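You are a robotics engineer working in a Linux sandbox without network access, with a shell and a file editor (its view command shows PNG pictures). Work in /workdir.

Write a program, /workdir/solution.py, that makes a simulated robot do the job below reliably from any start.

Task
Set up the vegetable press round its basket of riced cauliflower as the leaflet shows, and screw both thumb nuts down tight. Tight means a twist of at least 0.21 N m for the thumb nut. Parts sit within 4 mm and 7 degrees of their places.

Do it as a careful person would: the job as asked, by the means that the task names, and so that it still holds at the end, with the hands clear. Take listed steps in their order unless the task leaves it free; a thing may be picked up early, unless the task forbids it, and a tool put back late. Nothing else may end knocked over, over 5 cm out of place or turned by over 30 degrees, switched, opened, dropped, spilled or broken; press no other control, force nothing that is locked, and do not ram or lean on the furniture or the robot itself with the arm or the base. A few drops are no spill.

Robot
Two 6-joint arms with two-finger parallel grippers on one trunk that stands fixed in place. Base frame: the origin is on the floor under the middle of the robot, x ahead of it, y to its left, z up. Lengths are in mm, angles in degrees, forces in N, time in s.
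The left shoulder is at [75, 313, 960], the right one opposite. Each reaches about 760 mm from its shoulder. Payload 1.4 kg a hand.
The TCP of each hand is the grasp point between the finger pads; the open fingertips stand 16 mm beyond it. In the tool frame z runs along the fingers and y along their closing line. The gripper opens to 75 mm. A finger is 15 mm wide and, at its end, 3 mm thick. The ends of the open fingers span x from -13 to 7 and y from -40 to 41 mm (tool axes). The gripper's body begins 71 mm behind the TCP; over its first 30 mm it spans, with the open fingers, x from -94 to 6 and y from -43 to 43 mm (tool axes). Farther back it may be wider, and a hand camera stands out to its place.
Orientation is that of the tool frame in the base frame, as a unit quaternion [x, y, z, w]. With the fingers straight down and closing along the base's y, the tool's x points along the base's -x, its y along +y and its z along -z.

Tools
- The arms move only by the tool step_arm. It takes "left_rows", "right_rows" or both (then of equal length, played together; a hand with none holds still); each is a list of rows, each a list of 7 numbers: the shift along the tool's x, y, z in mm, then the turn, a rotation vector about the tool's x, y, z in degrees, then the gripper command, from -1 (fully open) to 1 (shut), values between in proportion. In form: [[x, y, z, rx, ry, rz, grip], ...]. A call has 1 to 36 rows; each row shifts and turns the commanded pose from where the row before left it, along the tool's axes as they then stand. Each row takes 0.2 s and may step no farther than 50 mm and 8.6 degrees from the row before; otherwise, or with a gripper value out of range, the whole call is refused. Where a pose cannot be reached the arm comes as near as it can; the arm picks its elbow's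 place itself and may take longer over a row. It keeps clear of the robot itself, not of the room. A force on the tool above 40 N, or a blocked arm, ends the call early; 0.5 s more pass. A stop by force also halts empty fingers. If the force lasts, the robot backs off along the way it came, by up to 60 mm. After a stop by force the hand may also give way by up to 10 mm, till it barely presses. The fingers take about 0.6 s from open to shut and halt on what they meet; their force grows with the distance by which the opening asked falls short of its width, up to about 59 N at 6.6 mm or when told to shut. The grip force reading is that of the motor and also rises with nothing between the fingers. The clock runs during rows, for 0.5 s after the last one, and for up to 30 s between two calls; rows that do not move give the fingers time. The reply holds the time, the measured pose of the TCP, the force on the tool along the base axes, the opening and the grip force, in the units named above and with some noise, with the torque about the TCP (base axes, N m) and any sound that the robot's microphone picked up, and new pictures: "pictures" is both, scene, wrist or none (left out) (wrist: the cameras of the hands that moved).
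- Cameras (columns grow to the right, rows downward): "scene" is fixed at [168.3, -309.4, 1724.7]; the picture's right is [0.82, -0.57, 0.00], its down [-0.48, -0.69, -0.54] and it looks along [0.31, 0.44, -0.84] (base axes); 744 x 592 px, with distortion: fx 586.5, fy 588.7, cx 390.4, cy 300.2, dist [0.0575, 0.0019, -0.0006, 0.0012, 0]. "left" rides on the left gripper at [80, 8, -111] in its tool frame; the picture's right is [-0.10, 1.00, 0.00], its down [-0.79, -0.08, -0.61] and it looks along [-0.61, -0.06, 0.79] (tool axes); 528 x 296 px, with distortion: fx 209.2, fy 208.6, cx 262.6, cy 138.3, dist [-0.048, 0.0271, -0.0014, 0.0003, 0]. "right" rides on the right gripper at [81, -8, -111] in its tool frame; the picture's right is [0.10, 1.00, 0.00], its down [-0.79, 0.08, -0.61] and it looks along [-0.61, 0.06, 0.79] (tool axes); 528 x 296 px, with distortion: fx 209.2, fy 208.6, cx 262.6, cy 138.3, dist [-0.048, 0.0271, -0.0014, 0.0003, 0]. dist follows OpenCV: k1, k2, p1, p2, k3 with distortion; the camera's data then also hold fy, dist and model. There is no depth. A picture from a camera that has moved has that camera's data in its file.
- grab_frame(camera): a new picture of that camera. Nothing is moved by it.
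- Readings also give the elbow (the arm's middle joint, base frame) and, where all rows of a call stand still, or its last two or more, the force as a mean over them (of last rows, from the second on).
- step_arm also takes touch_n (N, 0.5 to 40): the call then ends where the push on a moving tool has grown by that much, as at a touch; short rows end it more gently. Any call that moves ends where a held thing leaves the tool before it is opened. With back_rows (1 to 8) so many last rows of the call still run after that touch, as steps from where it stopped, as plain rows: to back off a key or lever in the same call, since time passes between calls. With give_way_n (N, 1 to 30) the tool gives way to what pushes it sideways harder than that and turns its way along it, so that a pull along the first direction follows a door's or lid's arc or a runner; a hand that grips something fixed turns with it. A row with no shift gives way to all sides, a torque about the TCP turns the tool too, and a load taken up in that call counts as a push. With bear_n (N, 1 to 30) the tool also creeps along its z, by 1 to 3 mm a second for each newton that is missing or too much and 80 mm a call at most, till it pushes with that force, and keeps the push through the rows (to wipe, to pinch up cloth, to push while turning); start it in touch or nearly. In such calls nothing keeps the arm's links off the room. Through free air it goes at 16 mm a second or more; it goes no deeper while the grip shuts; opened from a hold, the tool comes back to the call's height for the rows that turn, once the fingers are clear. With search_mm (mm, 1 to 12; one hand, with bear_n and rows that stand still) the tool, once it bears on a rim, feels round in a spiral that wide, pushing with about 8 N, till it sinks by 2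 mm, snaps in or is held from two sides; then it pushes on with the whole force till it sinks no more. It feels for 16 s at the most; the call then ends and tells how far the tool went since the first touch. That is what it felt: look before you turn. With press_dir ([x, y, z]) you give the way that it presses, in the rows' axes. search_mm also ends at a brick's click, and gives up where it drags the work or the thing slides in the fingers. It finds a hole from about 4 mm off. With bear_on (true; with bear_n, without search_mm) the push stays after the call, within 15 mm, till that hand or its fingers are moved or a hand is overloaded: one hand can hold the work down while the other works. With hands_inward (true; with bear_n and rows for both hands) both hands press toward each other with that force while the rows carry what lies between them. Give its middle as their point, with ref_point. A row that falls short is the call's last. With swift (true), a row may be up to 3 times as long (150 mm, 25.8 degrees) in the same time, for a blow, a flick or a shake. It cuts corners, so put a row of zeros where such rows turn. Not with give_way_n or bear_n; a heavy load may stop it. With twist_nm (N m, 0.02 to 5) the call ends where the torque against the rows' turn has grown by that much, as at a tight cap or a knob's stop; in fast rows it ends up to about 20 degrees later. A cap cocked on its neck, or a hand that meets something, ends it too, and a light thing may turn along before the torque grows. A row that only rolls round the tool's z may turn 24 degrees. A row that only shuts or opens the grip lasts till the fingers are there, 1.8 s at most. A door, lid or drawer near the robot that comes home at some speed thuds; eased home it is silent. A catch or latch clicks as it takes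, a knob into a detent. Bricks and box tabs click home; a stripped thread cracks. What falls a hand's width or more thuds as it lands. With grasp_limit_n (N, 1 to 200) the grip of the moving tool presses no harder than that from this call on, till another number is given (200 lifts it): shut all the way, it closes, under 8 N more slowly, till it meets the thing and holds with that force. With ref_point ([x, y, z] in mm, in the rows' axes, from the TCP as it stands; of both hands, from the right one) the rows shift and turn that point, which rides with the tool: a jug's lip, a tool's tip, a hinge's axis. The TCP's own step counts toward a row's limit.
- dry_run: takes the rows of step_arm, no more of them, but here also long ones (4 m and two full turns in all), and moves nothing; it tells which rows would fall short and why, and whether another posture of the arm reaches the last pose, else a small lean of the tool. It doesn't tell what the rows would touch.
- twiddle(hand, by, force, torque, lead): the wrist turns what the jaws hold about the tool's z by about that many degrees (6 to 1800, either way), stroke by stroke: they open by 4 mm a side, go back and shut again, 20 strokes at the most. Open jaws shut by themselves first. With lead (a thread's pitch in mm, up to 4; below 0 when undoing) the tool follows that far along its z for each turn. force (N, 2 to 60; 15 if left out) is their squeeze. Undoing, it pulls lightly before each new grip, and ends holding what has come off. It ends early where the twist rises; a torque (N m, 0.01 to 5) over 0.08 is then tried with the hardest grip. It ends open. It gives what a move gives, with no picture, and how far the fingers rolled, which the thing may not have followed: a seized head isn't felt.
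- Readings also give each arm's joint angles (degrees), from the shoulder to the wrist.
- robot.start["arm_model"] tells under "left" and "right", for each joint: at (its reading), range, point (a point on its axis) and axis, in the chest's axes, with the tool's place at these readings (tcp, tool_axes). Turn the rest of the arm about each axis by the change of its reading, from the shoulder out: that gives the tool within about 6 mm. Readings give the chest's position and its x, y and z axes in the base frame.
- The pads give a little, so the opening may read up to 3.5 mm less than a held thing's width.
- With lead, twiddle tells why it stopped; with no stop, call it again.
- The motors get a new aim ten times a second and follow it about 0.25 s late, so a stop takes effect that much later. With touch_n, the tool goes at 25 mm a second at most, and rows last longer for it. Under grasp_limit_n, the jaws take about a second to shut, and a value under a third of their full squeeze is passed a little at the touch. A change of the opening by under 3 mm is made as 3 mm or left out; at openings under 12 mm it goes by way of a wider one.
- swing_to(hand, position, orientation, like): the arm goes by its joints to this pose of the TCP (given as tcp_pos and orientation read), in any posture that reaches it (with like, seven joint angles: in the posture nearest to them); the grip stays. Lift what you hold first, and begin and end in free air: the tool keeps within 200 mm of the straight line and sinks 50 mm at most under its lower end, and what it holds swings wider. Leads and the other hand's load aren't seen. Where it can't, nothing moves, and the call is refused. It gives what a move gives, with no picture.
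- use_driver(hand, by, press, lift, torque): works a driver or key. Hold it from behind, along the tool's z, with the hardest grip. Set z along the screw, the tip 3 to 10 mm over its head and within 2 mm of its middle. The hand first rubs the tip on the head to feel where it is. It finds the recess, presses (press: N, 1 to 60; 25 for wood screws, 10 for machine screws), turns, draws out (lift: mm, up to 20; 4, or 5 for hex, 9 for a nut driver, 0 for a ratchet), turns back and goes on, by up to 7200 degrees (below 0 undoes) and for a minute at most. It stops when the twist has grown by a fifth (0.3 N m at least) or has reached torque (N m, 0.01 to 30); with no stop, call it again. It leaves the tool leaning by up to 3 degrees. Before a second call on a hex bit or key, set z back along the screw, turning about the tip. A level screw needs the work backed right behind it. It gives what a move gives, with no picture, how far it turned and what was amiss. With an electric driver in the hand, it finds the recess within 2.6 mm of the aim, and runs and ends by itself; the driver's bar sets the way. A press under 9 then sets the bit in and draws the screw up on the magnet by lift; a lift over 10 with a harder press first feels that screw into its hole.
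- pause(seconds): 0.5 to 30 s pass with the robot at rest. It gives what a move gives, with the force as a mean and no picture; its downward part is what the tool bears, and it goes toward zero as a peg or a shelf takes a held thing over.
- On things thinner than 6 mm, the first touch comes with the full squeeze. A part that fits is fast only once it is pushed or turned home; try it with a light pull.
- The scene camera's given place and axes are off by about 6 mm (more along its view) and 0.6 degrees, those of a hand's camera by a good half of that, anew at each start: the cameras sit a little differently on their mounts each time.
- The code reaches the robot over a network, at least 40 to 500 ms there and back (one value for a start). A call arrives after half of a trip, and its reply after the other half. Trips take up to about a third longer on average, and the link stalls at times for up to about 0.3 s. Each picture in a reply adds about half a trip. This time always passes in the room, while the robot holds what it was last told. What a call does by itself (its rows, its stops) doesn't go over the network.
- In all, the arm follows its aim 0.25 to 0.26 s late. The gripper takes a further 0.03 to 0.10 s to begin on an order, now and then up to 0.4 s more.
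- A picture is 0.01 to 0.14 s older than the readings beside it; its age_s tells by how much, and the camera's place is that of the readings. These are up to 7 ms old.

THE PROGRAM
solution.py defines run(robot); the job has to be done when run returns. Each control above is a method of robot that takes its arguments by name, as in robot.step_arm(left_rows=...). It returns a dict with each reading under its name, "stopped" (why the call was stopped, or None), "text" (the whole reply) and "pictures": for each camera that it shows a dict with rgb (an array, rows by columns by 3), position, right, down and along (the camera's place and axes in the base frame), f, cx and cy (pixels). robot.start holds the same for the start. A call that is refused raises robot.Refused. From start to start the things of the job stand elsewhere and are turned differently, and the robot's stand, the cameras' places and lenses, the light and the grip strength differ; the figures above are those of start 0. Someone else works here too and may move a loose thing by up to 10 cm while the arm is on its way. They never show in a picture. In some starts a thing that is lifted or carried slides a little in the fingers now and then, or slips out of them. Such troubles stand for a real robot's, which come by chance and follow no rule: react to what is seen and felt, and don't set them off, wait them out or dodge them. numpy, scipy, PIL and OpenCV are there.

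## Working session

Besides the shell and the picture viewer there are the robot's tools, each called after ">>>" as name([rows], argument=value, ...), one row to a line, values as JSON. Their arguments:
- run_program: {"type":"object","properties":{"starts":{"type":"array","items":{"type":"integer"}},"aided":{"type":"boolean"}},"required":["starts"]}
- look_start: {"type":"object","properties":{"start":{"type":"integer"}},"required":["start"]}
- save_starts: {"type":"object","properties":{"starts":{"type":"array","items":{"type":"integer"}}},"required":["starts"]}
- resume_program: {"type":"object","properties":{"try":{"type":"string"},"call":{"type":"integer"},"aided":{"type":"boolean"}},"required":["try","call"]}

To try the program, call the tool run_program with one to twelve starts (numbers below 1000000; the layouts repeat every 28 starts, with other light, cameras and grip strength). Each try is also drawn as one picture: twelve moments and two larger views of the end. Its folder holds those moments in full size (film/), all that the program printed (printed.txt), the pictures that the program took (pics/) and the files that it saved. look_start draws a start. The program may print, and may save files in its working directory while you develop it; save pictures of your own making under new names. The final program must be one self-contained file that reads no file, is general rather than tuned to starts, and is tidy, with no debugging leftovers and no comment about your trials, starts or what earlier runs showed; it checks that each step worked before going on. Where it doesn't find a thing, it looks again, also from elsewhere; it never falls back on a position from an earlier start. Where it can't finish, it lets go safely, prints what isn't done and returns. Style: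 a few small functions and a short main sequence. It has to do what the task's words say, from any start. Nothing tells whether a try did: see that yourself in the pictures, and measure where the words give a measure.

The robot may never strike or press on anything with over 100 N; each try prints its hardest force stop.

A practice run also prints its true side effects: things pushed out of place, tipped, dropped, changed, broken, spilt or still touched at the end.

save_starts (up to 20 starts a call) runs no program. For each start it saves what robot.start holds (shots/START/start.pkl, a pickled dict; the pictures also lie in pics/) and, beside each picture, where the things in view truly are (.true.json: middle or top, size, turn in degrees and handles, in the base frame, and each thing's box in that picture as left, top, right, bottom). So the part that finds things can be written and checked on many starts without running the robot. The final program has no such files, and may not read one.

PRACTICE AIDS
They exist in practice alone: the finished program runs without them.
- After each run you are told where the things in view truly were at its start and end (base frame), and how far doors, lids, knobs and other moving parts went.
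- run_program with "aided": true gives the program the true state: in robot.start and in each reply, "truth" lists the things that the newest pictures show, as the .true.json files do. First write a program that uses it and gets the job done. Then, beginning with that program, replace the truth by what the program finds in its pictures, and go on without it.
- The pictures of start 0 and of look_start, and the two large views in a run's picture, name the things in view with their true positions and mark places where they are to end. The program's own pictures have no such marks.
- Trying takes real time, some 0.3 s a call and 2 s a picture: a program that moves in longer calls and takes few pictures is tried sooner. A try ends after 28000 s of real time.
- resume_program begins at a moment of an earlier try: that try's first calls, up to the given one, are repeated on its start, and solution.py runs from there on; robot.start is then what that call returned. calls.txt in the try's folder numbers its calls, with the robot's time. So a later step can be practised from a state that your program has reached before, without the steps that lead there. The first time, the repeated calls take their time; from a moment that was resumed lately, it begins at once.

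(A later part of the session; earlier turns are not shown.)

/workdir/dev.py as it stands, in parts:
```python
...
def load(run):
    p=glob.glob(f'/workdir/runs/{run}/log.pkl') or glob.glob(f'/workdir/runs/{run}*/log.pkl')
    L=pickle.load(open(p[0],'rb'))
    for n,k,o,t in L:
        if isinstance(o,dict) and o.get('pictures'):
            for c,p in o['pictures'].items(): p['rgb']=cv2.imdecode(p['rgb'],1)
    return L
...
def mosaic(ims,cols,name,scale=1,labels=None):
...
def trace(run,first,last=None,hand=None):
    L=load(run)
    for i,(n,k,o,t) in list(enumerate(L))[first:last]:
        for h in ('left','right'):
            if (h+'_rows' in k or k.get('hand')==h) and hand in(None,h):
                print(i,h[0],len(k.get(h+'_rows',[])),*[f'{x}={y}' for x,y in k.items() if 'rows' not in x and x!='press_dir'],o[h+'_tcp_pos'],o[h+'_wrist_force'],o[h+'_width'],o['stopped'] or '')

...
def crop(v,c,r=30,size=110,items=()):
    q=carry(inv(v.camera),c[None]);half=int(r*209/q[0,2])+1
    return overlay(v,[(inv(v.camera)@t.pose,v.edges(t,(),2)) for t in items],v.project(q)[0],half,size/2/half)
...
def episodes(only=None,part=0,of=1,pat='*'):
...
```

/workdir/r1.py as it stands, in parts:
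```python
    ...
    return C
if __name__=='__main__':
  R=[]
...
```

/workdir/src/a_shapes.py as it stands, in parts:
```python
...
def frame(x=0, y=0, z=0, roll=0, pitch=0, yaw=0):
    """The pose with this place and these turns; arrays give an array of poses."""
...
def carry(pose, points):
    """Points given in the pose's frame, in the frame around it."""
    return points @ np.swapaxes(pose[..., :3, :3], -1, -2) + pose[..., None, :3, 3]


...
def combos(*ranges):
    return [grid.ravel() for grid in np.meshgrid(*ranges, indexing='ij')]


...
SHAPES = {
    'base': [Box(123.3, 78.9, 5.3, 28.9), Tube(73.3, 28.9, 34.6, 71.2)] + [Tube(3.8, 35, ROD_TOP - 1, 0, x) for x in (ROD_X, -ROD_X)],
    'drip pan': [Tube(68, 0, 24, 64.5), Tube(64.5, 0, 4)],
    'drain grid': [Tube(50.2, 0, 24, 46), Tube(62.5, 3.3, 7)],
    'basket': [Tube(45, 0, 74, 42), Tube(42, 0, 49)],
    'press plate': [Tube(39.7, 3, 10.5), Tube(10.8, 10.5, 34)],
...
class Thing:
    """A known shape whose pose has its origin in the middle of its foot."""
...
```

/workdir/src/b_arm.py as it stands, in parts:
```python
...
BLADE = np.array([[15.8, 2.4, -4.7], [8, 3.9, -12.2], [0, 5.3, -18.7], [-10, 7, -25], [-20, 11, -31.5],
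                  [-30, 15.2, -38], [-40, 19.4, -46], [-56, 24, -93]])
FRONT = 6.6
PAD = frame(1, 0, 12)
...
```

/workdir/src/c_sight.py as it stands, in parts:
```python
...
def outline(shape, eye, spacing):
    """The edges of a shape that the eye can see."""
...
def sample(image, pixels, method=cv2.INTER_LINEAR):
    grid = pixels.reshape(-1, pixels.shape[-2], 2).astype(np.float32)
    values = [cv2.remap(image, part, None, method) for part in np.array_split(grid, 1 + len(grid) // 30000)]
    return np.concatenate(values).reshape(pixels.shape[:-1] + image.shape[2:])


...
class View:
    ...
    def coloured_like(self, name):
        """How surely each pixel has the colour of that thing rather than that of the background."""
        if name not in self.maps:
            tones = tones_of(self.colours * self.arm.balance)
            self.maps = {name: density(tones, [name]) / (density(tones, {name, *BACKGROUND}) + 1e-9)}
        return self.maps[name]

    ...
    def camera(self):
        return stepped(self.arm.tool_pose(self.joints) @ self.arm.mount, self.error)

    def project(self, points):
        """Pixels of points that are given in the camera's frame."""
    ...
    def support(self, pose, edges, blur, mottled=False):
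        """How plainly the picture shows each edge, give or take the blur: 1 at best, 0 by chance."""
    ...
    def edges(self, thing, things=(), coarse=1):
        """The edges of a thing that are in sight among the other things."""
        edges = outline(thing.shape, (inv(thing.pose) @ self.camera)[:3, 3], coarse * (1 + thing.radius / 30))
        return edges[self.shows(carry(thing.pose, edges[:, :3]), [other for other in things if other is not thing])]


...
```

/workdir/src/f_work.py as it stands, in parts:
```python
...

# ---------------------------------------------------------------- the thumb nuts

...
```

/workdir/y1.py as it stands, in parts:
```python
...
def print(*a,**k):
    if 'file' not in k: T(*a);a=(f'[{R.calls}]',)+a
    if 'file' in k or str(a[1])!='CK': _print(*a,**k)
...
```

```bash
cd /workdir && cat > h1.py <<'E'
from dev import *
X,Z=combos(*2*[np.arange(-12,12.1,.6)]);PITCH_=np.arange(-36,37,3)
def volumes(views,name,hold,things):
    own=views[-1];pad=own.camera@inv(own.arm.mount)@PAD;S=[];N=[];P=[]
    for pitch in PITCH_:
        held=frame(pitch=pitch)@inv(PAD)@hold;t=Thing(name,pad@held);poses=pad@frame(X,0,Z)@held;s=[];n=[]
        for v in views:
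            e=v.edges(t,things)
            if len(e):
                px=v.project(carry(inv(v.camera)@t.pose,e[:,:3]));w=1/np.exp(-(cdist(px,px)/2)**2).sum(1)
                s.append(v.support(inv(v.camera)@poses,e,1,name=='spring')@w);n.append(w.sum())
            else: s.append(0*X);n.append(0)
        S.append(s);N.append(n)
    return np.float32(S),np.array(N),pad
if __name__=='__main__':
    R=[]
    for run,call,n,hold,T,pairs in episodes(('collar','thumb nut','spring'),int(sys.argv[1]),2):
        t=time.time();R.append((run,call,n,hold,[(P,*volumes(V,n,hold,T)) for P,V in pairs]))
    print(time.time()-t,len(R));pickle.dump(R,open(f'lab/vol{sys.argv[1]}.pkl','wb'))
E
python3 h1.py 0 & python3 h1.py 1; wait
cat > h2.py <<'E'
from h1 import *
R=sorted(sum([pickle.load(open(f'lab/vol{k}.pkl','rb')) for k in (0,1)],[]),key=lambda r:(r[2],r[0],r[1]))
def best(S,N,c=.15,lam=1.):
    s=(S-c*N[...,None]).sum(1)-lam*np.log1p((X**2+Z**2)/2.5**2+(PITCH_[:,None]/6)**2)
    i,j=np.unravel_index(s.argmax(),s.shape);return np.r_[X[j],Z[j],PITCH_[i]],S[i,:,j]/(N[i]+1e-9),N[i]
if __name__=='__main__':
  for run,call,n,hold,pairs in R:
    o=[]
    for P,S,N,pad in pairs[:3]:
        e,m,c=best(S,N);o.append(f'{e[0]:5.1f}{e[1]:5.1f}{e[2]:4.0f} ({m[0]:.2f} {m[1]:.2f} {c[0]:.0f} {c[1]:.0f})')
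    print(run[1:].replace('_start',' ').ljust(6),call,n[:3],round((270-np.degrees(np.arctan2(hold[2,0],hold[2,2])))%360-90),'|'.join(o).replace('0.','.'))
E
python3 h2.py
```

```text
1.7257044315338135 54
1.7649927139282227 63
27 2   577 col 35  -1.2  .6  -3 (.29 .65 7 31)| -1.2  .6  -3 (.26 .73 7 31)
27 2   627 col 40  -.0  .6   0 (.35 .40 9 30)| -.6  1.2  -3 (.34 .46 10 32)
27 4   692 col 25  -1.2  .6   0 (.28 .83 7 34)| -1.2 -.0   0 (.39 .80 9 34)
27 4   740 col 50  -.6  1.2  -6 (.40 .45 9 24)|  .6 -.0  -3 (.34 .41 8 22)|  1.2 -1.2  -3 (.34 .39 9 22)
28 15  490 col 55  -1.2 -.0   0 (.18 .25 17 19)| -2.4 -.0  -6 (.32 .21 16 26)
28 15  530 col 25  -1.2  4.2  -3 (.60 .58 7 34)| -.6  3.0   0 (.62 .53 7 33)
28 24  509 col 35  -1.2 -1.2   0 (.40 .63 7 32)| -1.2 -1.2   0 (.33 .55 8 32)
28 24  569 col 40  -3.6  2.4  -3 (.50 .51 8 29)| -3.6  2.4   0 (.41 .49 9 26)
30 16  479 col 20  -.6 -.0  -3 (.29 .61 8 35)| -.6 -.0  -3 (.32 .54 9 35)
30 16  560 col 30  -4.8  1.2  -6 (.15 .70 9 36)| -4.2  .6  -6 (.18 .68 11 36)
30 18  524 col 60  -.0  .6   6 (.38 .52 12 21)| -.0  .6   6 (.31 .53 13 21)
30 18  577 col 40  -.6  .6   0 (.29 .60 10 28)| -1.2  1.8  -3 (.36 .55 9 29)
30 5   471 col 40  -1.2 -.0  -3 (.31 .62 7 31)| -1.2 -.0  -3 (.31 .65 8 31)
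30 5   509 col 50  -.6  4.2  15 (.36 .57 8 16)| -.6  3.6  12 (.48 .65 7 14)
30 7   464 col 25  -.0  .6   0 (.43 .46 9 32)| -.0  .6  -3 (.36 .42 9 32)
30 7   503 col -50  -1.2 -1.2   0 (.67 .28 4 24)|  .6 -3.6   6 (.51 .30 7 24)
32 231 528 col 25  -1.8  .6  -3 (.64 .49 8 34)| -1.8 -.0  -3 (.58 .48 5 34)
32 231 645 col 25  -1.2 -.6  -6 (.44 .76 9 35)| -1.8 -.0  -6 (.47 .70 11 35)
32 237 474 col 20  -.6  .6   3 (.54 .51 7 33)| -.6  .6   3 (.46 .46 7 33)
32 237 514 col 35   1.2 -.6  -3 (.54 .50 9 32)|  .6  .6   0 (.38 .46 7 31)
32 243 489 col 25  -.0 -.6   0 (.32 .67 7 35)| -.0 -.6   0 (.37 .67 8 35)
32 243 527 col 40  -.6  .6   0 (.40 .54 6 28)| -.6  .6   0 (.47 .60 7 28)| -.6  .6   0 (.32 .61 6 28)
32 243 664 col 85  -.0 -1.2   3 (.07 .57 8 30)| -.0 -.6   3 (.12 .64 7 30)
32 246 555 col 35  -1.8  2.4  -3 (.23 .73 8 33)| -.6  .6  -3 (.38 .71 8 33)| -1.2  1.8  -3 (.52 .75 9 33)
32 246 600 col 35  -3.6  1.2  -6 (.37 .68 8 33)| -3.6  1.2  -6 (.34 .62 8 33)
33 224 482 col 15   .6 -.0   0 (.51 .72 11 35)|  .6 -.0   0 (.42 .69 11 35)
33 224 532 col 30  -.0 -.0  -3 (.36 .59 11 33)| -.0 -.0  -3 (.46 .54 10 33)
33 236 446 col 15  -.6  .6   3 (.45 .57 6 34)| -.6  .6   3 (.62 .53 5 34)
33 236 485 col 45  -.6  .6  -3 (.27 .62 7 27)| -.6  .6  -3 (.29 .63 9 27)| -.6 -.0  -3 (.32 .68 9 27)
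33 241 569 col 45  -7.2  7.2  -3 (.34 .46 10 28)| -2.4 -1.2  -3 (.25 .45 9 28)
33 241 1109 col -55  -1.8  3.6   6 (.16 .25 13 31)| -4.2  1.8 -24 (.29 .28 10 31)| -.6  1.8   6 (.24 .37 15 31)
33 241 1171 col 60  -.0  4.2   3 (.46 .67 9 16)|  1.2  .6  -3 (.48 .65 7 15)
33 244 476 col 20  -.6  1.2   3 (.42 .53 7 32)| -1.2  1.8   3 (.40 .45 7 32)| -.6  1.2   3 (.35 .45 7 32)
33 244 515 col 55  -.6  .6   0 (.26 .57 10 15)| -.6  .6   0 (.19 .45 11 15)
33 247 491 col 30   .6  .6   0 (.45 .82 8 34)|  .6  .6   0 (.27 .75 7 34)
33 247 536 col 35  -.6  1.2   0 (.19 .62 6 33)| -1.2  1.2  -3 (.31 .54 7 34)
33 249 468 col 20   1.8 -1.8  -3 (.54 .75 9 32)|  1.2 -.6  -3 (.52 .72 9 32)
33 249 504 col 30  -.0  .6   0 (.44 .46 7 31)|  .6 -.6   0 (.42 .40 9 31)
33 274 556 col 15  -.0 -1.2   0 (.36 .70 8 33)| -1.2  .6   0 (.38 .66 9 33)
33 274 600 col 35  -1.8 -1.2   0 (.28 .66 8 35)| -1.8 -1.2   0 (.30 .62 9 35)
27 2   426 spr 30  -.0 -1.2  -3 (.59 .54 10 39)| -.0 -.6  -3 (.52 .61 11 39)
27 2   490 spr 30  -1.2 -.6  -3 (.31 .49 12 41)| -.6 -1.8  -3 (.39 .44 12 41)
27 4   559 spr 45  -2.4 -1.8  -6 (.37 .36 10 36)| -1.2 -.0   0 (.28 .34 9 32)| -.0 -3.6 -36 (.26 .36 13 42)
27 4   628 spr 35   1.2 -1.8 -21 (.21 .55 12 42)|  2.4 -3.0 -21 (.19 .50 11 42)| -4.8 1.8 -18 (.16 .54 11 42)
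28 15  399 spr -50  -2.4  1.2 -12 (.40 .44 37 35)| -2.4 -.0 -15 (.38 .43 38 36)
28 15  444 spr 25  -2.4  1.2  -3 (.46 .52 13 40)| -1.8 -.0  -3 (.47 .44 13 40)
28 24  390 spr 35  -1.2 -3.0   3 (.53 .46 16 40)| -.6 -1.8   6 (.54 .41 16 38)|  .6 -1.2  -3 (.51 .39 13 42)
28 24  449 spr 35  -1.2 -1.8 -12 (.44 .63 12 39)| -1.8 -.0  -9 (.36 .64 12 39)
28 25  432 spr 30  -.6 -.6   0 (.63 .45 10 35)| -1.2 -.0   3 (.51 .37 10 35)
30 16  389 spr 25  -2.4 -.6  -6 (.62 .44 11 43)|  .6 -2.4 -18 (.50 .46 11 44)
30 16  438 spr 35  -1.8 -1.8   0 (.46 .44 15 38)| -1.8 -1.8   0 (.41 .52 15 38)
30 18  410 spr 40  -3.0 -1.2   0 (.56 .36 13 36)| -.6 -.6  -6 (.39 .41 13 36)
30 18  465 spr 70   2.4  .6   0 (.43 .33 22 36)|  1.2  1.2   3 (.40 .32 25 39)|  2.4  1.2   0 (.40 .32 22 36)
30 5   372 spr 25   1.2 -2.4  -3 (.57 .64 13 39)|  1.2 -2.4  -3 (.57 .62 13 39)
30 5   416 spr 25  -.0 -1.2  -6 (.30 .59 13 40)| -.0 -1.2  -6 (.34 .52 11 40)
30 7   356 spr 30  -.0 -.0  -3 (.34 .60 15 39)| -.0 -.0  -3 (.35 .49 15 39)
30 7   411 spr 35  -4.8  .6   9 (.41 .47 9 37)| -4.2 -1.2   6 (.26 .39 11 39)
32 231 424 spr 30  -1.2 -.0   0 (.32 .54 10 36)| -1.8  .6   0 (.35 .51 10 36)
32 231 473 spr 35  -3.6 -3.0  -3 (.57 .43 14 41)| -3.6 -3.0  -6 (.39 .46 14 42)
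32 237 369 spr 35  -.6 -1.2  -3 (.40 .57 12 39)| -.6 -1.2  -6 (.37 .59 12 40)
32 237 421 spr -55  -1.2 -1.2  -3 (.42 .58 36 41)| -.6 -.6   3 (.45 .50 37 38)
32 243 385 spr 65   1.2 -.0   3 (.29 .47 18 35)|  1.2 -.0   3 (.31 .41 20 35)
32 243 442 spr 30  -1.2 -.6  -3 (.44 .48 11 39)| -.6 -.0   0 (.39 .46 11 38)
32 246 377 spr 35  -.0 -3.0 -33 (.19 .53 13 43)| -1.2 -1.8 -24 (.13 .52 11 44)|  .6 -4.2 -36 (.20 .52 14 43)
32 246 495 spr 55   1.2 -.6   3 (.37 .23 14 34)| -.6  7.2  18 (.32 .32 17 37)| -.0  3.6  -3 (.13 .30 20 34)
33 224 375 spr 35  -.6 -1.2  -3 (.36 .56 11 39)| -.0 -1.8  -3 (.43 .52 10 39)
33 224 431 spr 40  -1.8 -1.8   6 (.31 .60 15 32)| -2.4 -.6  -6 (.10 .49 13 40)
33 236 353 spr 30  -.0 -.6  -3 (.46 .44 12 40)| -.0 -.0  -6 (.22 .46 12 41)
33 236 403 spr 25   .6 -.6  -3 (.56 .45 13 39)|  .6 -.0  -3 (.38 .46 12 39)
33 241 414 spr 50  -4.2 -1.8 -12 (.21 .41 16 37)| -2.4 -1.8 -36 (.26 .39 16 41)| -4.2 -1.2  -9 (.19 .41 15 36)
33 241 452 spr 50   .6  1.2  -6 (.49 .48 13 35)|  1.2  .6  -3 (.44 .43 13 33)
33 241 504 spr 40  -1.2 -.6  -3 (.16 .56 15 40)| -.0 -2.4  12 (.43 .54 14 33)| -.0 -2.4  12 (.44 .53 13 33)
33 244 363 spr 30  -.6 -.6  -9 (.32 .59 10 39)| -.6 -1.2  -9 (.33 .59 10 39)
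33 244 412 spr 110  -1.2 -.6   3 (.40 .49 44 59)| -1.2 -.6   3 (.40 .46 42 59)
33 247 386 spr 35  -1.2  1.8 -24 (.24 .50 9 44)|  1.8 -2.4 -33 (.24 .52 14 42)| -.0 -.6 -27 (.33 .51 12 43)
33 247 441 spr 40   1.2 -4.2 -27 (.21 .46 13 45)|  1.2 -3.6 -27 (.29 .45 13 44)
33 249 365 spr 30   .6 -1.2  -6 (.48 .45 13 40)|  .6 -.0  -3 (.59 .52 12 39)|  .6 -.0  -3 (.66 .51 11 39)
33 249 418 spr -55   .6 -1.8   3 (.42 .63 36 38)| -.0 -1.8   0 (.41 .57 37 39)
33 274 364 spr 35  -1.8 -1.2   0 (.42 .52 15 40)| -1.8 -1.2 -27 (.26 .53 17 46)
33 274 462 spr 65   3.0 -1.2   0 (.46 .22 18 35)|  4.2 -3.6 -12 (.40 .28 19 34)|  3.0 -1.8  -6 (.33 .25 23 35)
33 274 502 spr 60   .6 -3.0   6 (.33 .20 17 35)|  .6 -2.4   9 (.33 .20 17 36)
27 2   664 thu 40  -1.2 -.6  -3 (.20 .55 16 50)| -1.2 -.6  -3 (.20 .54 18 50)
27 2   713 thu 40  -.0 -1.2   0 (.37 .54 18 46)| -.6 -.6   0 (.38 .53 18 46)
27 4   798 thu 30  -.6 -.0   0 (.34 .53 17 51)| -1.8  1.8   0 (.38 .49 15 51)
27 4   854 thu 30  -.0 -.0   0 (.42 .54 15 50)| -.6  1.2   0 (.37 .51 16 50)
28 15  575 thu -30   2.4 -.6  12 (.08 .62 8 43)|  1.2  .6  -3 (.19 .66 9 35)
28 15  624 thu 25   1.2  .6  -6 (.28 .53 21 46)|  .6 -.0   0 (.20 .48 22 48)
28 24  606 thu 25  -.6 -.6   3 (.37 .49 14 49)| -.6 -.0   6 (.36 .49 17 49)
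28 24  704 thu -60   .6 -1.2  -9 (.30 .63 8 48)| -.0  .6  -6 (.31 .60 10 48)
30 16  602 thu 40  -1.8  3.0  -3 (.28 .55 14 48)| -2.4  3.6  -3 (.34 .56 14 48)
30 16  653 thu 35   .6 -.6   0 (.36 .49 20 50)|  .6 -.6   0 (.34 .46 20 50)
30 18  621 thu 40  -.0  3.0   0 (.45 .50 15 46)|  .6  1.8   0 (.41 .50 12 46)
30 18  701 thu 60   1.2  1.8   3 (.16 .37 17 38)|  1.2  1.8   3 (.05 .37 19 38)|  1.8  1.2   3 (.31 .35 14 38)
30 5   559 thu 35  -.0  1.2   0 (.26 .48 12 46)| -.6  2.4   0 (.27 .47 15 46)
30 5   600 thu 40   .6  .6 -33 (.19 .39 13 47)| -.0  1.8 -33 (.04 .38 22 47)| -.0  1.8 -33 (.10 .38 18 47)
30 5   758 thu 35  -.6 -.6   3 (.14 .51 17 46)| -.6 -.6   0 (.10 .54 17 46)
32 231 688 thu 35  -2.4 -.6  -3 (.47 .48 18 49)| -2.4 -.6  -3 (.50 .52 18 49)
32 231 733 thu 95  -.0  .6   6 (.32 .55 18 67)| -.0 -.6   3 (.35 .48 16 65)
32 237 556 thu 25  -.0 -.0   0 (.47 .44 15 49)| -.0 -.0   0 (.37 .46 17 49)
32 237 589 thu 55  -.0 -.6  -6 (.39 .45 18 45)| -.0 -.6  -6 (.43 .46 17 45)
32 243 714 thu 25   .6 -.0   0 (.34 .50 13 49)| -.0  1.2   0 (.46 .47 13 49)
32 243 760 thu 60  -.0 -1.2  -3 (.53 .30 8 34)| -2.4  1.2  -9 (.32 .34 12 41)| -.0  1.2   3 (.40 .32 14 36)
32 243 824 thu 35  -.0 -.0   0 (.34 .52 13 51)|  .6 -.6   0 (.31 .48 14 51)
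32 246 646 thu 45  -.6 -.0  -3 (.40 .50 17 49)| -.6 -.0  -3 (.32 .47 18 49)
33 224 575 thu 25  -.6  .6   0 (.41 .62 11 51)| -.0 -.0   0 (.37 .61 11 51)
33 224 609 thu 35  -.0 -1.8   3 (.25 .54 15 51)| -.0 -1.2  -3 (.27 .50 16 51)
33 236 536 thu 25  -1.8  .6   6 (.39 .43 15 47)| -1.2 -.0   6 (.39 .39 16 47)
33 236 584 thu 45  -.6 -.0  -3 (.39 .55 17 46)| -.6 -.0  -3 (.30 .55 17 46)
33 244 561 thu 45  -1.2  .6  -3 (.28 .46 17 49)| -1.2 -.0  -3 (.20 .48 20 49)
33 244 602 thu 25   .6 -.6   0 (.44 .58 13 46)|  .6 -.6   0 (.43 .55 14 46)
33 247 572 thu 25   .6  .6  -3 (.25 .50 13 52)|  .6 -.0   0 (.24 .50 15 52)
33 247 610 thu 100   1.2 -1.8  -3 (.18 .40 23 65)|  1.8 -1.8   0 (.40 .39 18 66)
33 249 548 thu -35   1.2 -.6   3 (.37 .55 30 38)|  .6 -.0   3 (.38 .49 30 38)
33 249 585 thu 85  -1.2  1.2   0 (.06 .39 27 58)|  1.2  .6   9 (.29 .27 37 61)|  .6  .6   3 (.32 .26 24 60)
33 249 624 thu 90  -.0 -.6  -3 (.42 .39 21 60)| -.0 -.6  -3 (.39 .40 21 60)
33 274 642 thu 30  -1.2 -.6  -3 (.42 .45 15 53)| -1.8 -.0  -3 (.41 .46 15 53)
33 274 688 thu -75   .6 -.0  -6 (.39 .46 36 43)|  .6 -.0  -6 (.36 .47 34 43)
```

```bash
cd /workdir && cat > h3.py <<'E'
from h2 import *
want=[tuple(x.split(':')) for x in sys.argv[1:]];ims=[];labs=[]
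for pat,c in want:
  for run,call,n,hold,T,pairs in episodes(pat='*start'+pat,only=('spring','collar','thumb nut')):
    if call!=int(c): continue
    P,V=pairs[0];S,N,pad=volumes(V,n,hold,T);e=best(S,N)[0];t=Thing(n,pad@frame(e[0],0,e[1],pitch=e[2])@inv(PAD)@hold);o=Thing(n,pad@inv(PAD)@hold)
    for v in V: ims+=[crop(v,t.middle,32,220,[t,o])];labs+=[f'{pat} {c}']
mosaic(ims,6,'a',1,labs)
E
python3 h3.py 4:628 246:377 247:386 247:441 5:600 241:414 274:462 246:495 274:502
```

```text
(no output)
```

View /workdir/v/a.png

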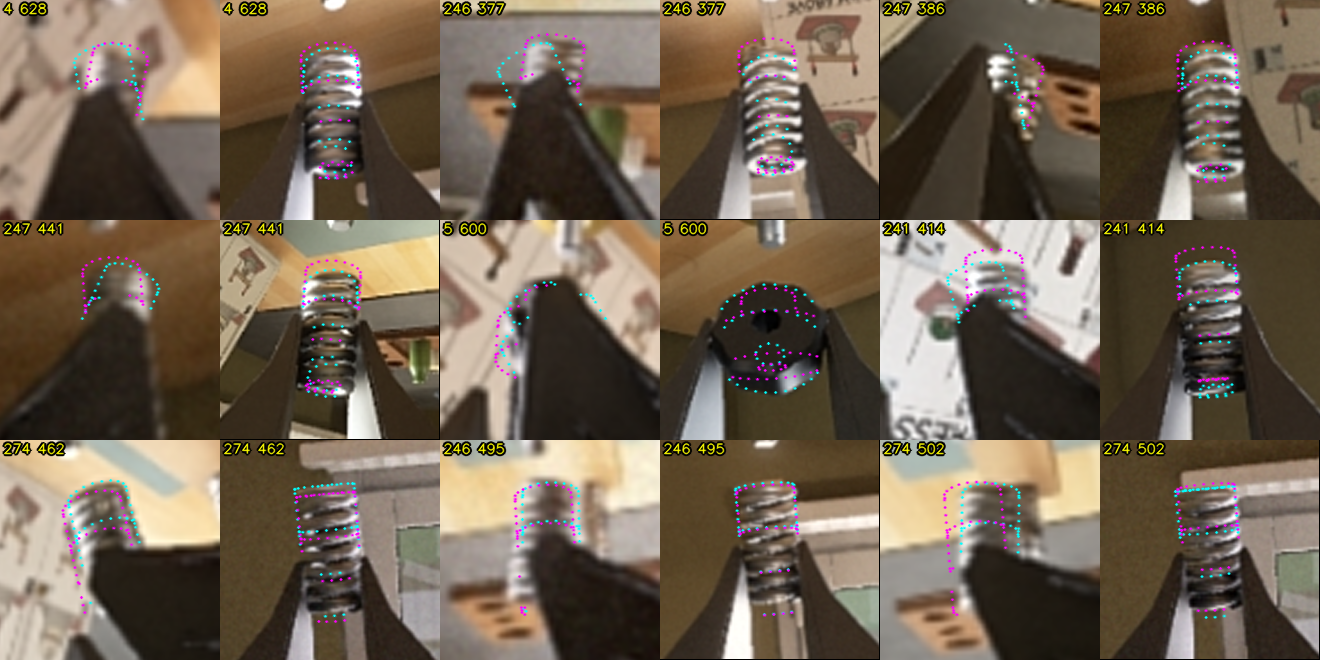

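```bash
cd /workdir && cat > h4.py <<'E'
from h2 import *
def pick(s,lam):
    s=s-lam*np.log1p((X**2+Z**2)/2.5**2+(PITCH_[:,None]/6)**2)
    i,j=np.unravel_index(s.argmax(),s.shape);return np.r_[X[j],Z[j],PITCH_[i]]
def foot(e,hold): 
    P=inv(hold)@PAD@frame(e[0],0,e[1],pitch=e[2])@inv(PAD)@hold;return P[0,3]
V={'sum.15':lambda S,N:(S-.15*N[...,None]).sum(1),'sum.3':lambda S,N:(S-.3*N[...,None]).sum(1),
'mean':lambda S,N:45*S.sum(1)/(8+N.sum(1))[:,None],
'each':lambda S,N:22*(S/(8+N[...,None])).sum(1),'each4':lambda S,N:22*(S/(4+N[...,None])).sum(1),'each20':lambda S,N:35*(S/(20+N[...,None])).sum(1),
'sqrt':lambda S,N:4.5*(S/np.sqrt(4+N[...,None])).sum(1)}
for k,f in V.items():
  for lam in (.5,1,2):
    o=[]
    for name in ('collar','spring','thumb nut'):
        D=[];F=[]
        for run,call,n,hold,pairs in R:
            if n!=name or (run,call)==('030_start5',600): continue
            E=[pick(f(S,N),lam) for P,S,N,pad in pairs];x=[foot(e,hold) for e in E];D+=list(abs(np.diff(x)));F+=[(abs(a),abs(e[2])) for a,e in zip(x,E)]
        D=np.array(D);F=np.array(F);o.append(f'{D.mean():.2f} {(D>2).sum():2d}/{len(D)} off {F[:,0].mean():.2f} {(F[:,0]>4).sum():2d} turn {(F[:,1]>14).sum():2d}')
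    print(k.ljust(7),lam,' | '.join(o))
E
python3 h4.py
```

```text
sum.15  0.5 1.01  7/46 off 1.80 10 turn  4 | 1.66 11/58 off 3.41 31 turn 24 | 1.00  7/40 off 1.31  4 turn  0
sum.15  1 1.13  6/46 off 1.56  8 turn  2 | 1.92 13/58 off 3.16 30 turn 19 | 1.00  4/40 off 1.12  3 turn  0
sum.15  2 0.48  2/46 off 1.11  2 turn  0 | 0.89  5/58 off 1.60  9 turn  0 | 0.44  0/40 off 0.92  0 turn  0
sum.3   0.5 0.95  5/46 off 1.87 11 turn  3 | 1.63  9/58 off 3.00 26 turn 16 | 0.94  5/40 off 1.25  3 turn  0
sum.3   1 1.09  5/46 off 1.46  7 turn  1 | 1.70 14/58 off 2.46 21 turn 11 | 0.70  1/40 off 1.02  1 turn  0
sum.3   2 0.49  2/46 off 1.09  2 turn  0 | 0.78  3/58 off 1.41  7 turn  0 | 0.41  0/40 off 0.91  0 turn  0
mean    0.5 0.99  6/46 off 1.86 11 turn  3 | 1.48 10/58 off 2.67 23 turn 12 | 0.84  5/40 off 1.08  1 turn  0
mean    1 1.11  5/46 off 1.40  6 turn  1 | 1.05  7/58 off 1.69 11 turn  2 | 0.48  0/40 off 0.90  0 turn  0
mean    2 0.45  1/46 off 1.03  1 turn  0 | 0.68  4/58 off 1.29  5 turn  0 | 0.31  1/40 off 0.76  0 turn  0
each    0.5 1.06  6/46 off 1.78 10 turn  2 | 1.42 10/58 off 1.91 14 turn  3 | 0.55  0/40 off 1.17  2 turn  0
each    1 1.15  6/46 off 1.57  7 turn  1 | 0.89  5/58 off 1.52  8 turn  0 | 0.47  0/40 off 1.10  2 turn  0
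each    2 0.55  2/46 off 1.16  1 turn  0 | 0.57  1/58 off 1.23  6 turn  0 | 0.43  0/40 off 0.87  1 turn  0
each4   0.5 1.05  5/46 off 1.86 11 turn  3 | 1.42 12/58 off 1.92 14 turn  3 | 0.62  0/40 off 1.17  2 turn  0
each4   1 1.19  7/46 off 1.63  8 turn  1 | 0.89  4/58 off 1.55  8 turn  1 | 0.54  0/40 off 1.13  2 turn  0
each4   2 0.76  5/46 off 1.35  2 turn  0 | 0.59  2/58 off 1.35  7 turn  0 | 0.45  0/40 off 0.96  2 turn  0
each20  0.5 0.88  5/46 off 1.85 11 turn  4 | 1.86 16/58 off 2.24 19 turn  9 | 0.55  1/40 off 1.24  2 turn  0
each20  1 1.18  6/46 off 1.56  6 turn  2 | 0.87  5/58 off 1.65  9 turn  1 | 0.55  0/40 off 1.15  2 turn  0
each20  2 0.55  2/46 off 1.14  2 turn  0 | 0.72  5/58 off 1.32  6 turn  0 | 0.45  0/40 off 0.92  1 turn  0
sqrt    0.5 1.04  7/46 off 1.80 10 turn  4 | 2.44 16/58 off 2.94 25 turn 17 | 0.65  2/40 off 1.25  2 turn  0
sqrt    1 1.12  6/46 off 1.63  8 turn  2 | 0.97  6/58 off 1.79 11 turn  2 | 0.59  1/40 off 1.15  2 turn  0
sqrt    2 0.49  2/46 off 1.18  2 turn  0 | 0.83  7/58 off 1.45  7 turn  0 | 0.43  0/40 off 0.94  1 turn  0
```

```bash
cd /workdir && cat > t8.py <<'E'
import re,glob,sys
import numpy as np
from collections import defaultdict
D=defaultdict(list)
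for f in [f for p in sys.argv[1:] for f in sorted(glob.glob(f'runs/{p}*/trace.txt'))]:
    n=0
    for l in open(f):
        if '== ' in l: name=l.split('== ')[1].strip()
        if ' take ' in l and 'tilt' in l: n=0;last=None
        m=re.search(r'lower feel_in (\S+) left (\S+)',l)
        if m: n+=1;last=float(m[2])
        m=re.search(r'lower set_in (\S+) left (\S+)',l)
        if m:
            D[name].append(n)
            if float(m[2])>3 or last>=2: print(f[5:-10],l.split()[0],name,'pecks',n,'last',last,'from',m[1],'left',m[2])
for k,v in D.items(): print(k,sorted(v)[::-1][:12],len(v))
E
python3 t8.py 027 028 030 032 033
```

```text
027_start2 [530] spring pecks 1 last -0.7 from 47.3 left 6.4
027_start4 [665] spring pecks 2 last 1.0 from 49.0 left 42.6
028_start15 [461] spring pecks 1 last 0.1 from 48.1 left 26.2
028_start24 [738] thumb nut pecks 2 last 2.4 from 3.3 left 2.3
028_start25 [156] drip pan pecks 2 last 2.0 from 2.3 left 1.4
030_start16 [453] spring pecks 1 last -1.8 from 46.2 left 30.9
030_start5 [347] cross bar pecks 2 last -2.7 from 63.3 left 43.1
030_start5 [439] spring pecks 1 last -1.6 from 46.4 left 26.7
030_start7 [379] spring pecks 2 last -2.2 from 45.8 left 35.7
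030_start7 [433] spring pecks 1 last -1.5 from 46.5 left 34.1
032_start243 [408] spring pecks 1 last -0.6 from 47.4 left 25.3
032_start243 [625] collar pecks 8 last 6.1 from 20.4 left 18.3
032_start243 [691] collar pecks 1 last 0.2 from 12.7 left 11.2
032_start246 [410] spring pecks 1 last -2.6 from 45.4 left 25.7
033_start224 [451] spring pecks 1 last -2.1 from 45.9 left 26.1
033_start236 [511] collar pecks 1 last -1.5 from 11.0 left 9.4
033_start241 [117] drip pan pecks 1 last 2.0 from 4.8 left 1.8
033_start241 [592] collar pecks 1 last 2.6 from 18.6 left 14.9
033_start241 [1134] collar pecks 1 last 0.1 from 12.6 left 12.2
033_start244 [385] spring pecks 1 last -0.1 from 47.9 left 20.7
033_start247 [409] spring pecks 1 last -0.4 from 47.6 left 37.7
033_start274 [382] spring pecks 1 last -1.1 from 46.9 left 34.2
drip pan [2, 1, 1, 1, 1, 1, 1, 1, 1, 1, 1, 1] 23
drain grid [3, 2, 2, 1, 1, 1, 1, 1, 1, 1, 1, 1] 23
basket [3, 1, 1, 1, 1, 1, 1, 1, 1, 1, 1, 1] 23
press plate [1, 1, 1, 1, 1, 1, 1, 1, 1, 1, 1, 1] 23
pusher block [5, 2, 1, 1, 1, 1, 1, 1, 1, 1, 1, 1] 22
cross bar [4, 2, 2, 1, 1, 1, 1, 1, 1, 1, 1, 1] 21
spring [2, 2, 1, 1, 1, 1, 1, 1, 1, 1, 1, 1] 39
collar [8, 2, 2, 2, 2, 2, 1, 1, 1, 1, 1, 1] 40
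thumb nut [8, 2, 2, 2, 2, 2, 2, 2, 2, 1, 1, 1] 35
```

```bash
cd /workdir && cat > h5.py <<'E'
from dev import *
X,Z=combos(*2*[np.arange(-12,12.1,.6)]);PITCH_=np.r_[-90:-30:10,-30:31:3,40:91:10]
def volumes(views,name,hold,things):
    own=views[-1];pad=own.camera@inv(own.arm.mount)@PAD;out=[]
    for v in views:
        mask=v.clear.copy();S=[]
        if v is not own:
            tool=inv(v.camera)@pad@inv(PAD);side=np.sign(inv(tool)[1,3])
            hull=np.array([[x,side*(own.width/2+y),z+1] for z,thickness,back in BLADE[:-1] for x in (FRONT+1,back-1) for y in (-1,thickness+1)])
            cv2.fillConvexPoly(mask,cv2.convexHull(v.project(carry(tool,hull)).round().astype(np.int32)),0)
        mask=np.float32(mask)
        for pitch in PITCH_:
            held=frame(pitch=pitch)@inv(PAD)@hold;seen=inv(v.camera)@pad;e=outline(SHAPES[name],inv(seen@held)[:3,3],1.4);poses=seen@frame(X,0,Z)@held
            px=v.project(carry(seen@held,e[:,:3]));w=1/np.exp(-(cdist(px,px)/2)**2).sum(1);px=v.project(carry(np.float32(poses),np.float32(e[:,:3])));m=sample(mask,px)
            inner=v.project(carry(np.float32(poses),np.float32(.8*e[:,:3]+[0,0,.1*Thing(name,frame()).height])))
            S.append([(m*x)@w for x in (1,v.support(poses,e,1),sample(v.colours,px)[...,3]/365-.5,sample(v.coloured_like(name),inner))])
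        out.append(S)
    return np.float16(out),pad
if __name__=='__main__':
    R=[]
    for run,call,n,hold,T,pairs in episodes(('collar','thumb nut','spring'),int(sys.argv[1]),2):
        t=time.time();R.append((run,call,n,hold,[(P,*volumes(V,n,hold,T)) for P,V in pairs]))
    print(time.time()-t,len(R));pickle.dump(R,open(f'/tmp/vol{sys.argv[1]}.pkl','wb'))
E
python3 h5.py 0 & python3 h5.py 1; wait
cat > h6.py <<'E'
from h5 import *
R=sorted(sum([pickle.load(open(f'/tmp/vol{k}.pkl','rb')) for k in (0,1)],[]),key=lambda r:(r[2],r[0],r[1]))
COST=np.log1p((X**2+Z**2)/2.5**2+(PITCH_[:,None]/6)**2)
def pick(s,lam):
    i,j=np.unravel_index((s-lam*COST).argmax(),s.shape);return np.r_[X[j],Z[j],PITCH_[i]]
def foot(e,hold): 
    P=inv(hold)@PAD@frame(e[0],0,e[1],pitch=e[2])@inv(PAD)@hold;return P[0,3]
def score(S,mot,col,k=8):
    S=np.float32(S);return ((S[:,:,1]+mot*S[:,:,2]+col*(S[:,:,3]-.5*S[:,:,0]))/(k+S[:,:,0])).sum(0)
if __name__=='__main__':
 for mot,col,k in ((1,0,8),(0,0,8),(.5,0,8),(0,.5,8),(0,1,8),(.5,.5,8),(0,.5,4),(0,.5,16)):
  for lam in (.02,.045,.07):
    o=[]
    for name in ('collar','spring','thumb nut'):
        D=[];F=[]
        for run,call,n,hold,pairs in R:
            if n!=name or (run,call)==('030_start5',600): continue
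            E=[pick(score(S,mot*(n=='spring'),col,k),lam) for P,S,pad in pairs];x=[foot(e,hold) for e in E];D+=list(abs(np.diff(x)));F+=[(abs(a),abs(e[2])) for a,e in zip(x,E)]
        D=np.array(D);F=np.array(F);o.append(f'{D.mean():.2f} {(D>2).sum():2d}/{len(D)} off {F[:,0].mean():.2f} {(F[:,0]>4).sum():2d} turn {(F[:,1]>14).sum():2d}')
    print(mot,col,k,lam,' | '.join(o))
E
python3 h6.py
```

```text
4.504499435424805 54
5.598764181137085 63
1 0 8 0.02 1.24  7/46 off 1.87 11 turn  4 | 0.98  6/58 off 1.72 10 turn  2 | 0.70  3/40 off 1.18  2 turn  0
1 0 8 0.045 0.90  5/46 off 1.60  9 turn  2 | 0.72  2/58 off 1.49  8 turn  0 | 0.55  0/40 off 1.07  1 turn  0
1 0 8 0.07 0.68  4/46 off 1.27  4 turn  0 | 0.58  0/58 off 1.41  8 turn  0 | 0.55  0/40 off 0.96  0 turn  0
0 0 8 0.02 1.24  7/46 off 1.87 11 turn  4 | 2.16 12/58 off 2.14 13 turn  2 | 0.70  3/40 off 1.18  2 turn  0
0 0 8 0.045 0.90  5/46 off 1.60  9 turn  2 | 0.93  5/58 off 1.48  7 turn  1 | 0.55  0/40 off 1.07  1 turn  0
0 0 8 0.07 0.68  4/46 off 1.27  4 turn  0 | 0.74  3/58 off 1.33  7 turn  1 | 0.55  0/40 off 0.96  0 turn  0
0.5 0 8 0.02 1.24  7/46 off 1.87 11 turn  4 | 1.17  9/58 off 1.75 10 turn  2 | 0.70  3/40 off 1.18  2 turn  0
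0.5 0 8 0.045 0.90  5/46 off 1.60  9 turn  2 | 0.79  3/58 off 1.50  8 turn  1 | 0.55  0/40 off 1.07  1 turn  0
0.5 0 8 0.07 0.68  4/46 off 1.27  4 turn  0 | 0.75  3/58 off 1.38  7 turn  0 | 0.55  0/40 off 0.96  0 turn  0
0 0.5 8 0.02 1.09  9/46 off 1.72 10 turn  5 | 0.90  6/58 off 1.75  8 turn  1 | 0.77  1/40 off 1.15  2 turn  0
0 0.5 8 0.045 0.79  4/46 off 1.55  7 turn  0 | 0.72  4/58 off 1.55  8 turn  0 | 0.62  0/40 off 1.06  2 turn  0
0 0.5 8 0.07 0.62  3/46 off 1.37  4 turn  0 | 0.68  2/58 off 1.43  8 turn  0 | 0.52  0/40 off 0.89  0 turn  0
0 1 8 0.02 1.16  6/46 off 1.96 10 turn  2 | 1.19 11/58 off 2.11 13 turn  4 | 0.80  3/40 off 1.18  3 turn  0
0 1 8 0.045 1.14  6/46 off 1.76  8 turn  1 | 1.13  6/58 off 1.80  9 turn  0 | 0.69  2/40 off 1.07  2 turn  0
0 1 8 0.07 0.78  5/46 off 1.44  5 turn  0 | 0.72  2/58 off 1.44  8 turn  0 | 0.65  0/40 off 0.89  1 turn  0
0.5 0.5 8 0.02 1.09  9/46 off 1.72 10 turn  5 | 0.83  3/58 off 1.90 10 turn  0 | 0.77  1/40 off 1.15  2 turn  0
0.5 0.5 8 0.045 0.79  4/46 off 1.55  7 turn  0 | 0.70  5/58 off 1.57  8 turn  0 | 0.62  0/40 off 1.06  2 turn  0
0.5 0.5 8 0.07 0.62  3/46 off 1.37  4 turn  0 | 0.55  2/58 off 1.45  8 turn  0 | 0.52  0/40 off 0.89  0 turn  0
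0 0.5 4 0.02 0.92  6/46 off 1.71  8 turn  3 | 0.97  7/58 off 1.74 10 turn  1 | 0.76  3/40 off 1.20  3 turn  0
0 0.5 4 0.045 0.78  5/46 off 1.57  7 turn  0 | 0.89  4/58 off 1.61  8 turn  0 | 0.64  1/40 off 1.07  2 turn  0
0 0.5 4 0.07 0.71  4/46 off 1.43  6 turn  0 | 0.78  4/58 off 1.51  8 turn  0 | 0.58  0/40 off 0.97  2 turn  0
0 0.5 16 0.02 0.81  6/46 off 1.71  9 turn  3 | 1.08  9/58 off 1.84 10 turn  2 | 0.73  2/40 off 1.10  2 turn  0
0 0.5 16 0.045 0.70  3/46 off 1.49  6 turn  1 | 0.66  4/58 off 1.47  8 turn  0 | 0.53  0/40 off 1.00  2 turn  0
0 0.5 16 0.07 0.52  3/46 off 1.20  1 turn  0 | 0.61  1/58 off 1.27  6 turn  0 | 0.54  0/40 off 0.79  0 turn  0
```

```bash
cd /workdir && cat > h7.py <<'E'
from h6 import *
ims=[];labs=[]
for run,call,n,hold,pairs in R:
    E=[pick(score(S,n=='spring',0,8),.045) for P,S,pad in pairs];x=[foot(e,hold) for e in E]
    if (run,call)==('030_start5',600): print(E,[(PITCH_[k],round(float(s),2)) for k,s in enumerate(score(pairs[0][1],0,0).max(1))][::2])
    if n=='collar' and (max(abs(np.diff(x)))>2 or max(np.abs(x))>4):
        print(run,call,*E,pick(np.mean([score(S,0,0) for P,S,pad in pairs],0),.04),pick(np.mean([score(S,0,.5) for P,S,pad in pairs],0),.04))
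        for r,c,_,_,T,PP in episodes(pat=run,only=('collar',)):
            if c==call:
                for (P,V),e,(_,_,pad) in list(zip(PP,E,pairs))[:2]:
                    t=Thing(n,pad@frame(e[0],0,e[1],pitch=e[2])@inv(PAD)@hold);o=Thing(n,pad@inv(PAD)@hold)
                    for v in V: ims+=[crop(v,t.middle,25,170,[t])];labs+=[f'{run[9:]} {c}']
mosaic(ims,8,'a',1,labs)
E
python3 h7.py
```

```text
028_start24 569 [-3.6  3.   0. ] [-3.6  2.4  0. ] [-3.6  2.4  0. ] [-3.6  2.4  0. ]
030_start16 560 [-4.2  0.6 -6. ] [-3.6 -0.6 -6. ] [-4.2  0.6 -6. ] [-4.2  0.6 -6. ]
032_start246 555 [-2.4  3.6 -3. ] [-1.2  1.8 -3. ] [-1.2  1.8 -3. ] [-1.2  1.8 -3. ] [-1.2  1.8 -3. ]
032_start246 600 [-3.6  1.2 -6. ] [-3.6  1.2 -6. ] [-3.6  1.2 -6. ] [-3.6  1.2 -6. ]
033_start241 569 [-6.   8.4  6. ] [-2.4 -1.2 -3. ] [-3. -0. -3.] [-3. -0. -3.]
033_start241 1109 [-0.   1.2  3. ] [ -4.2   1.8 -24. ] [ -2.4  -0.6 -27. ] [-0.6  1.8  6. ] [  1.8   3.  -15. ]
033_start241 1171 [-0.   4.2  3. ] [1.2 1.2 0. ] [1.2 2.4 3. ] [0.6 2.4 0. ]
033_start247 536 [-1.2  1.8  0. ] [-0. -0.  0.] [-0.6  1.2  0. ] [-0.6  1.2  0. ]
[array([  1.2,   0.6, -30. ]), array([ 3.6, -1.8, 70. ]), array([ 3.6, -1.8, 70. ]), array([ 3.6, -1.8, 70. ])] [(np.int64(-90), 0.37), (np.int64(-70), 0.35), (np.int64(-50), 0.35), (np.int64(-30), 0.42), (np.int64(-24), 0.37), (np.int64(-18), 0.34), (np.int64(-12), 0.29), (np.int64(-6), 0.3), (np.int64(0), 0.27), (np.int64(6), 0.24), (np.int64(12), 0.22), (np.int64(18), 0.18), (np.int64(24), 0.18), (np.int64(30), 0.23), (np.int64(50), 0.34), (np.int64(70), 0.39), (np.int64(90), 0.34)]
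```

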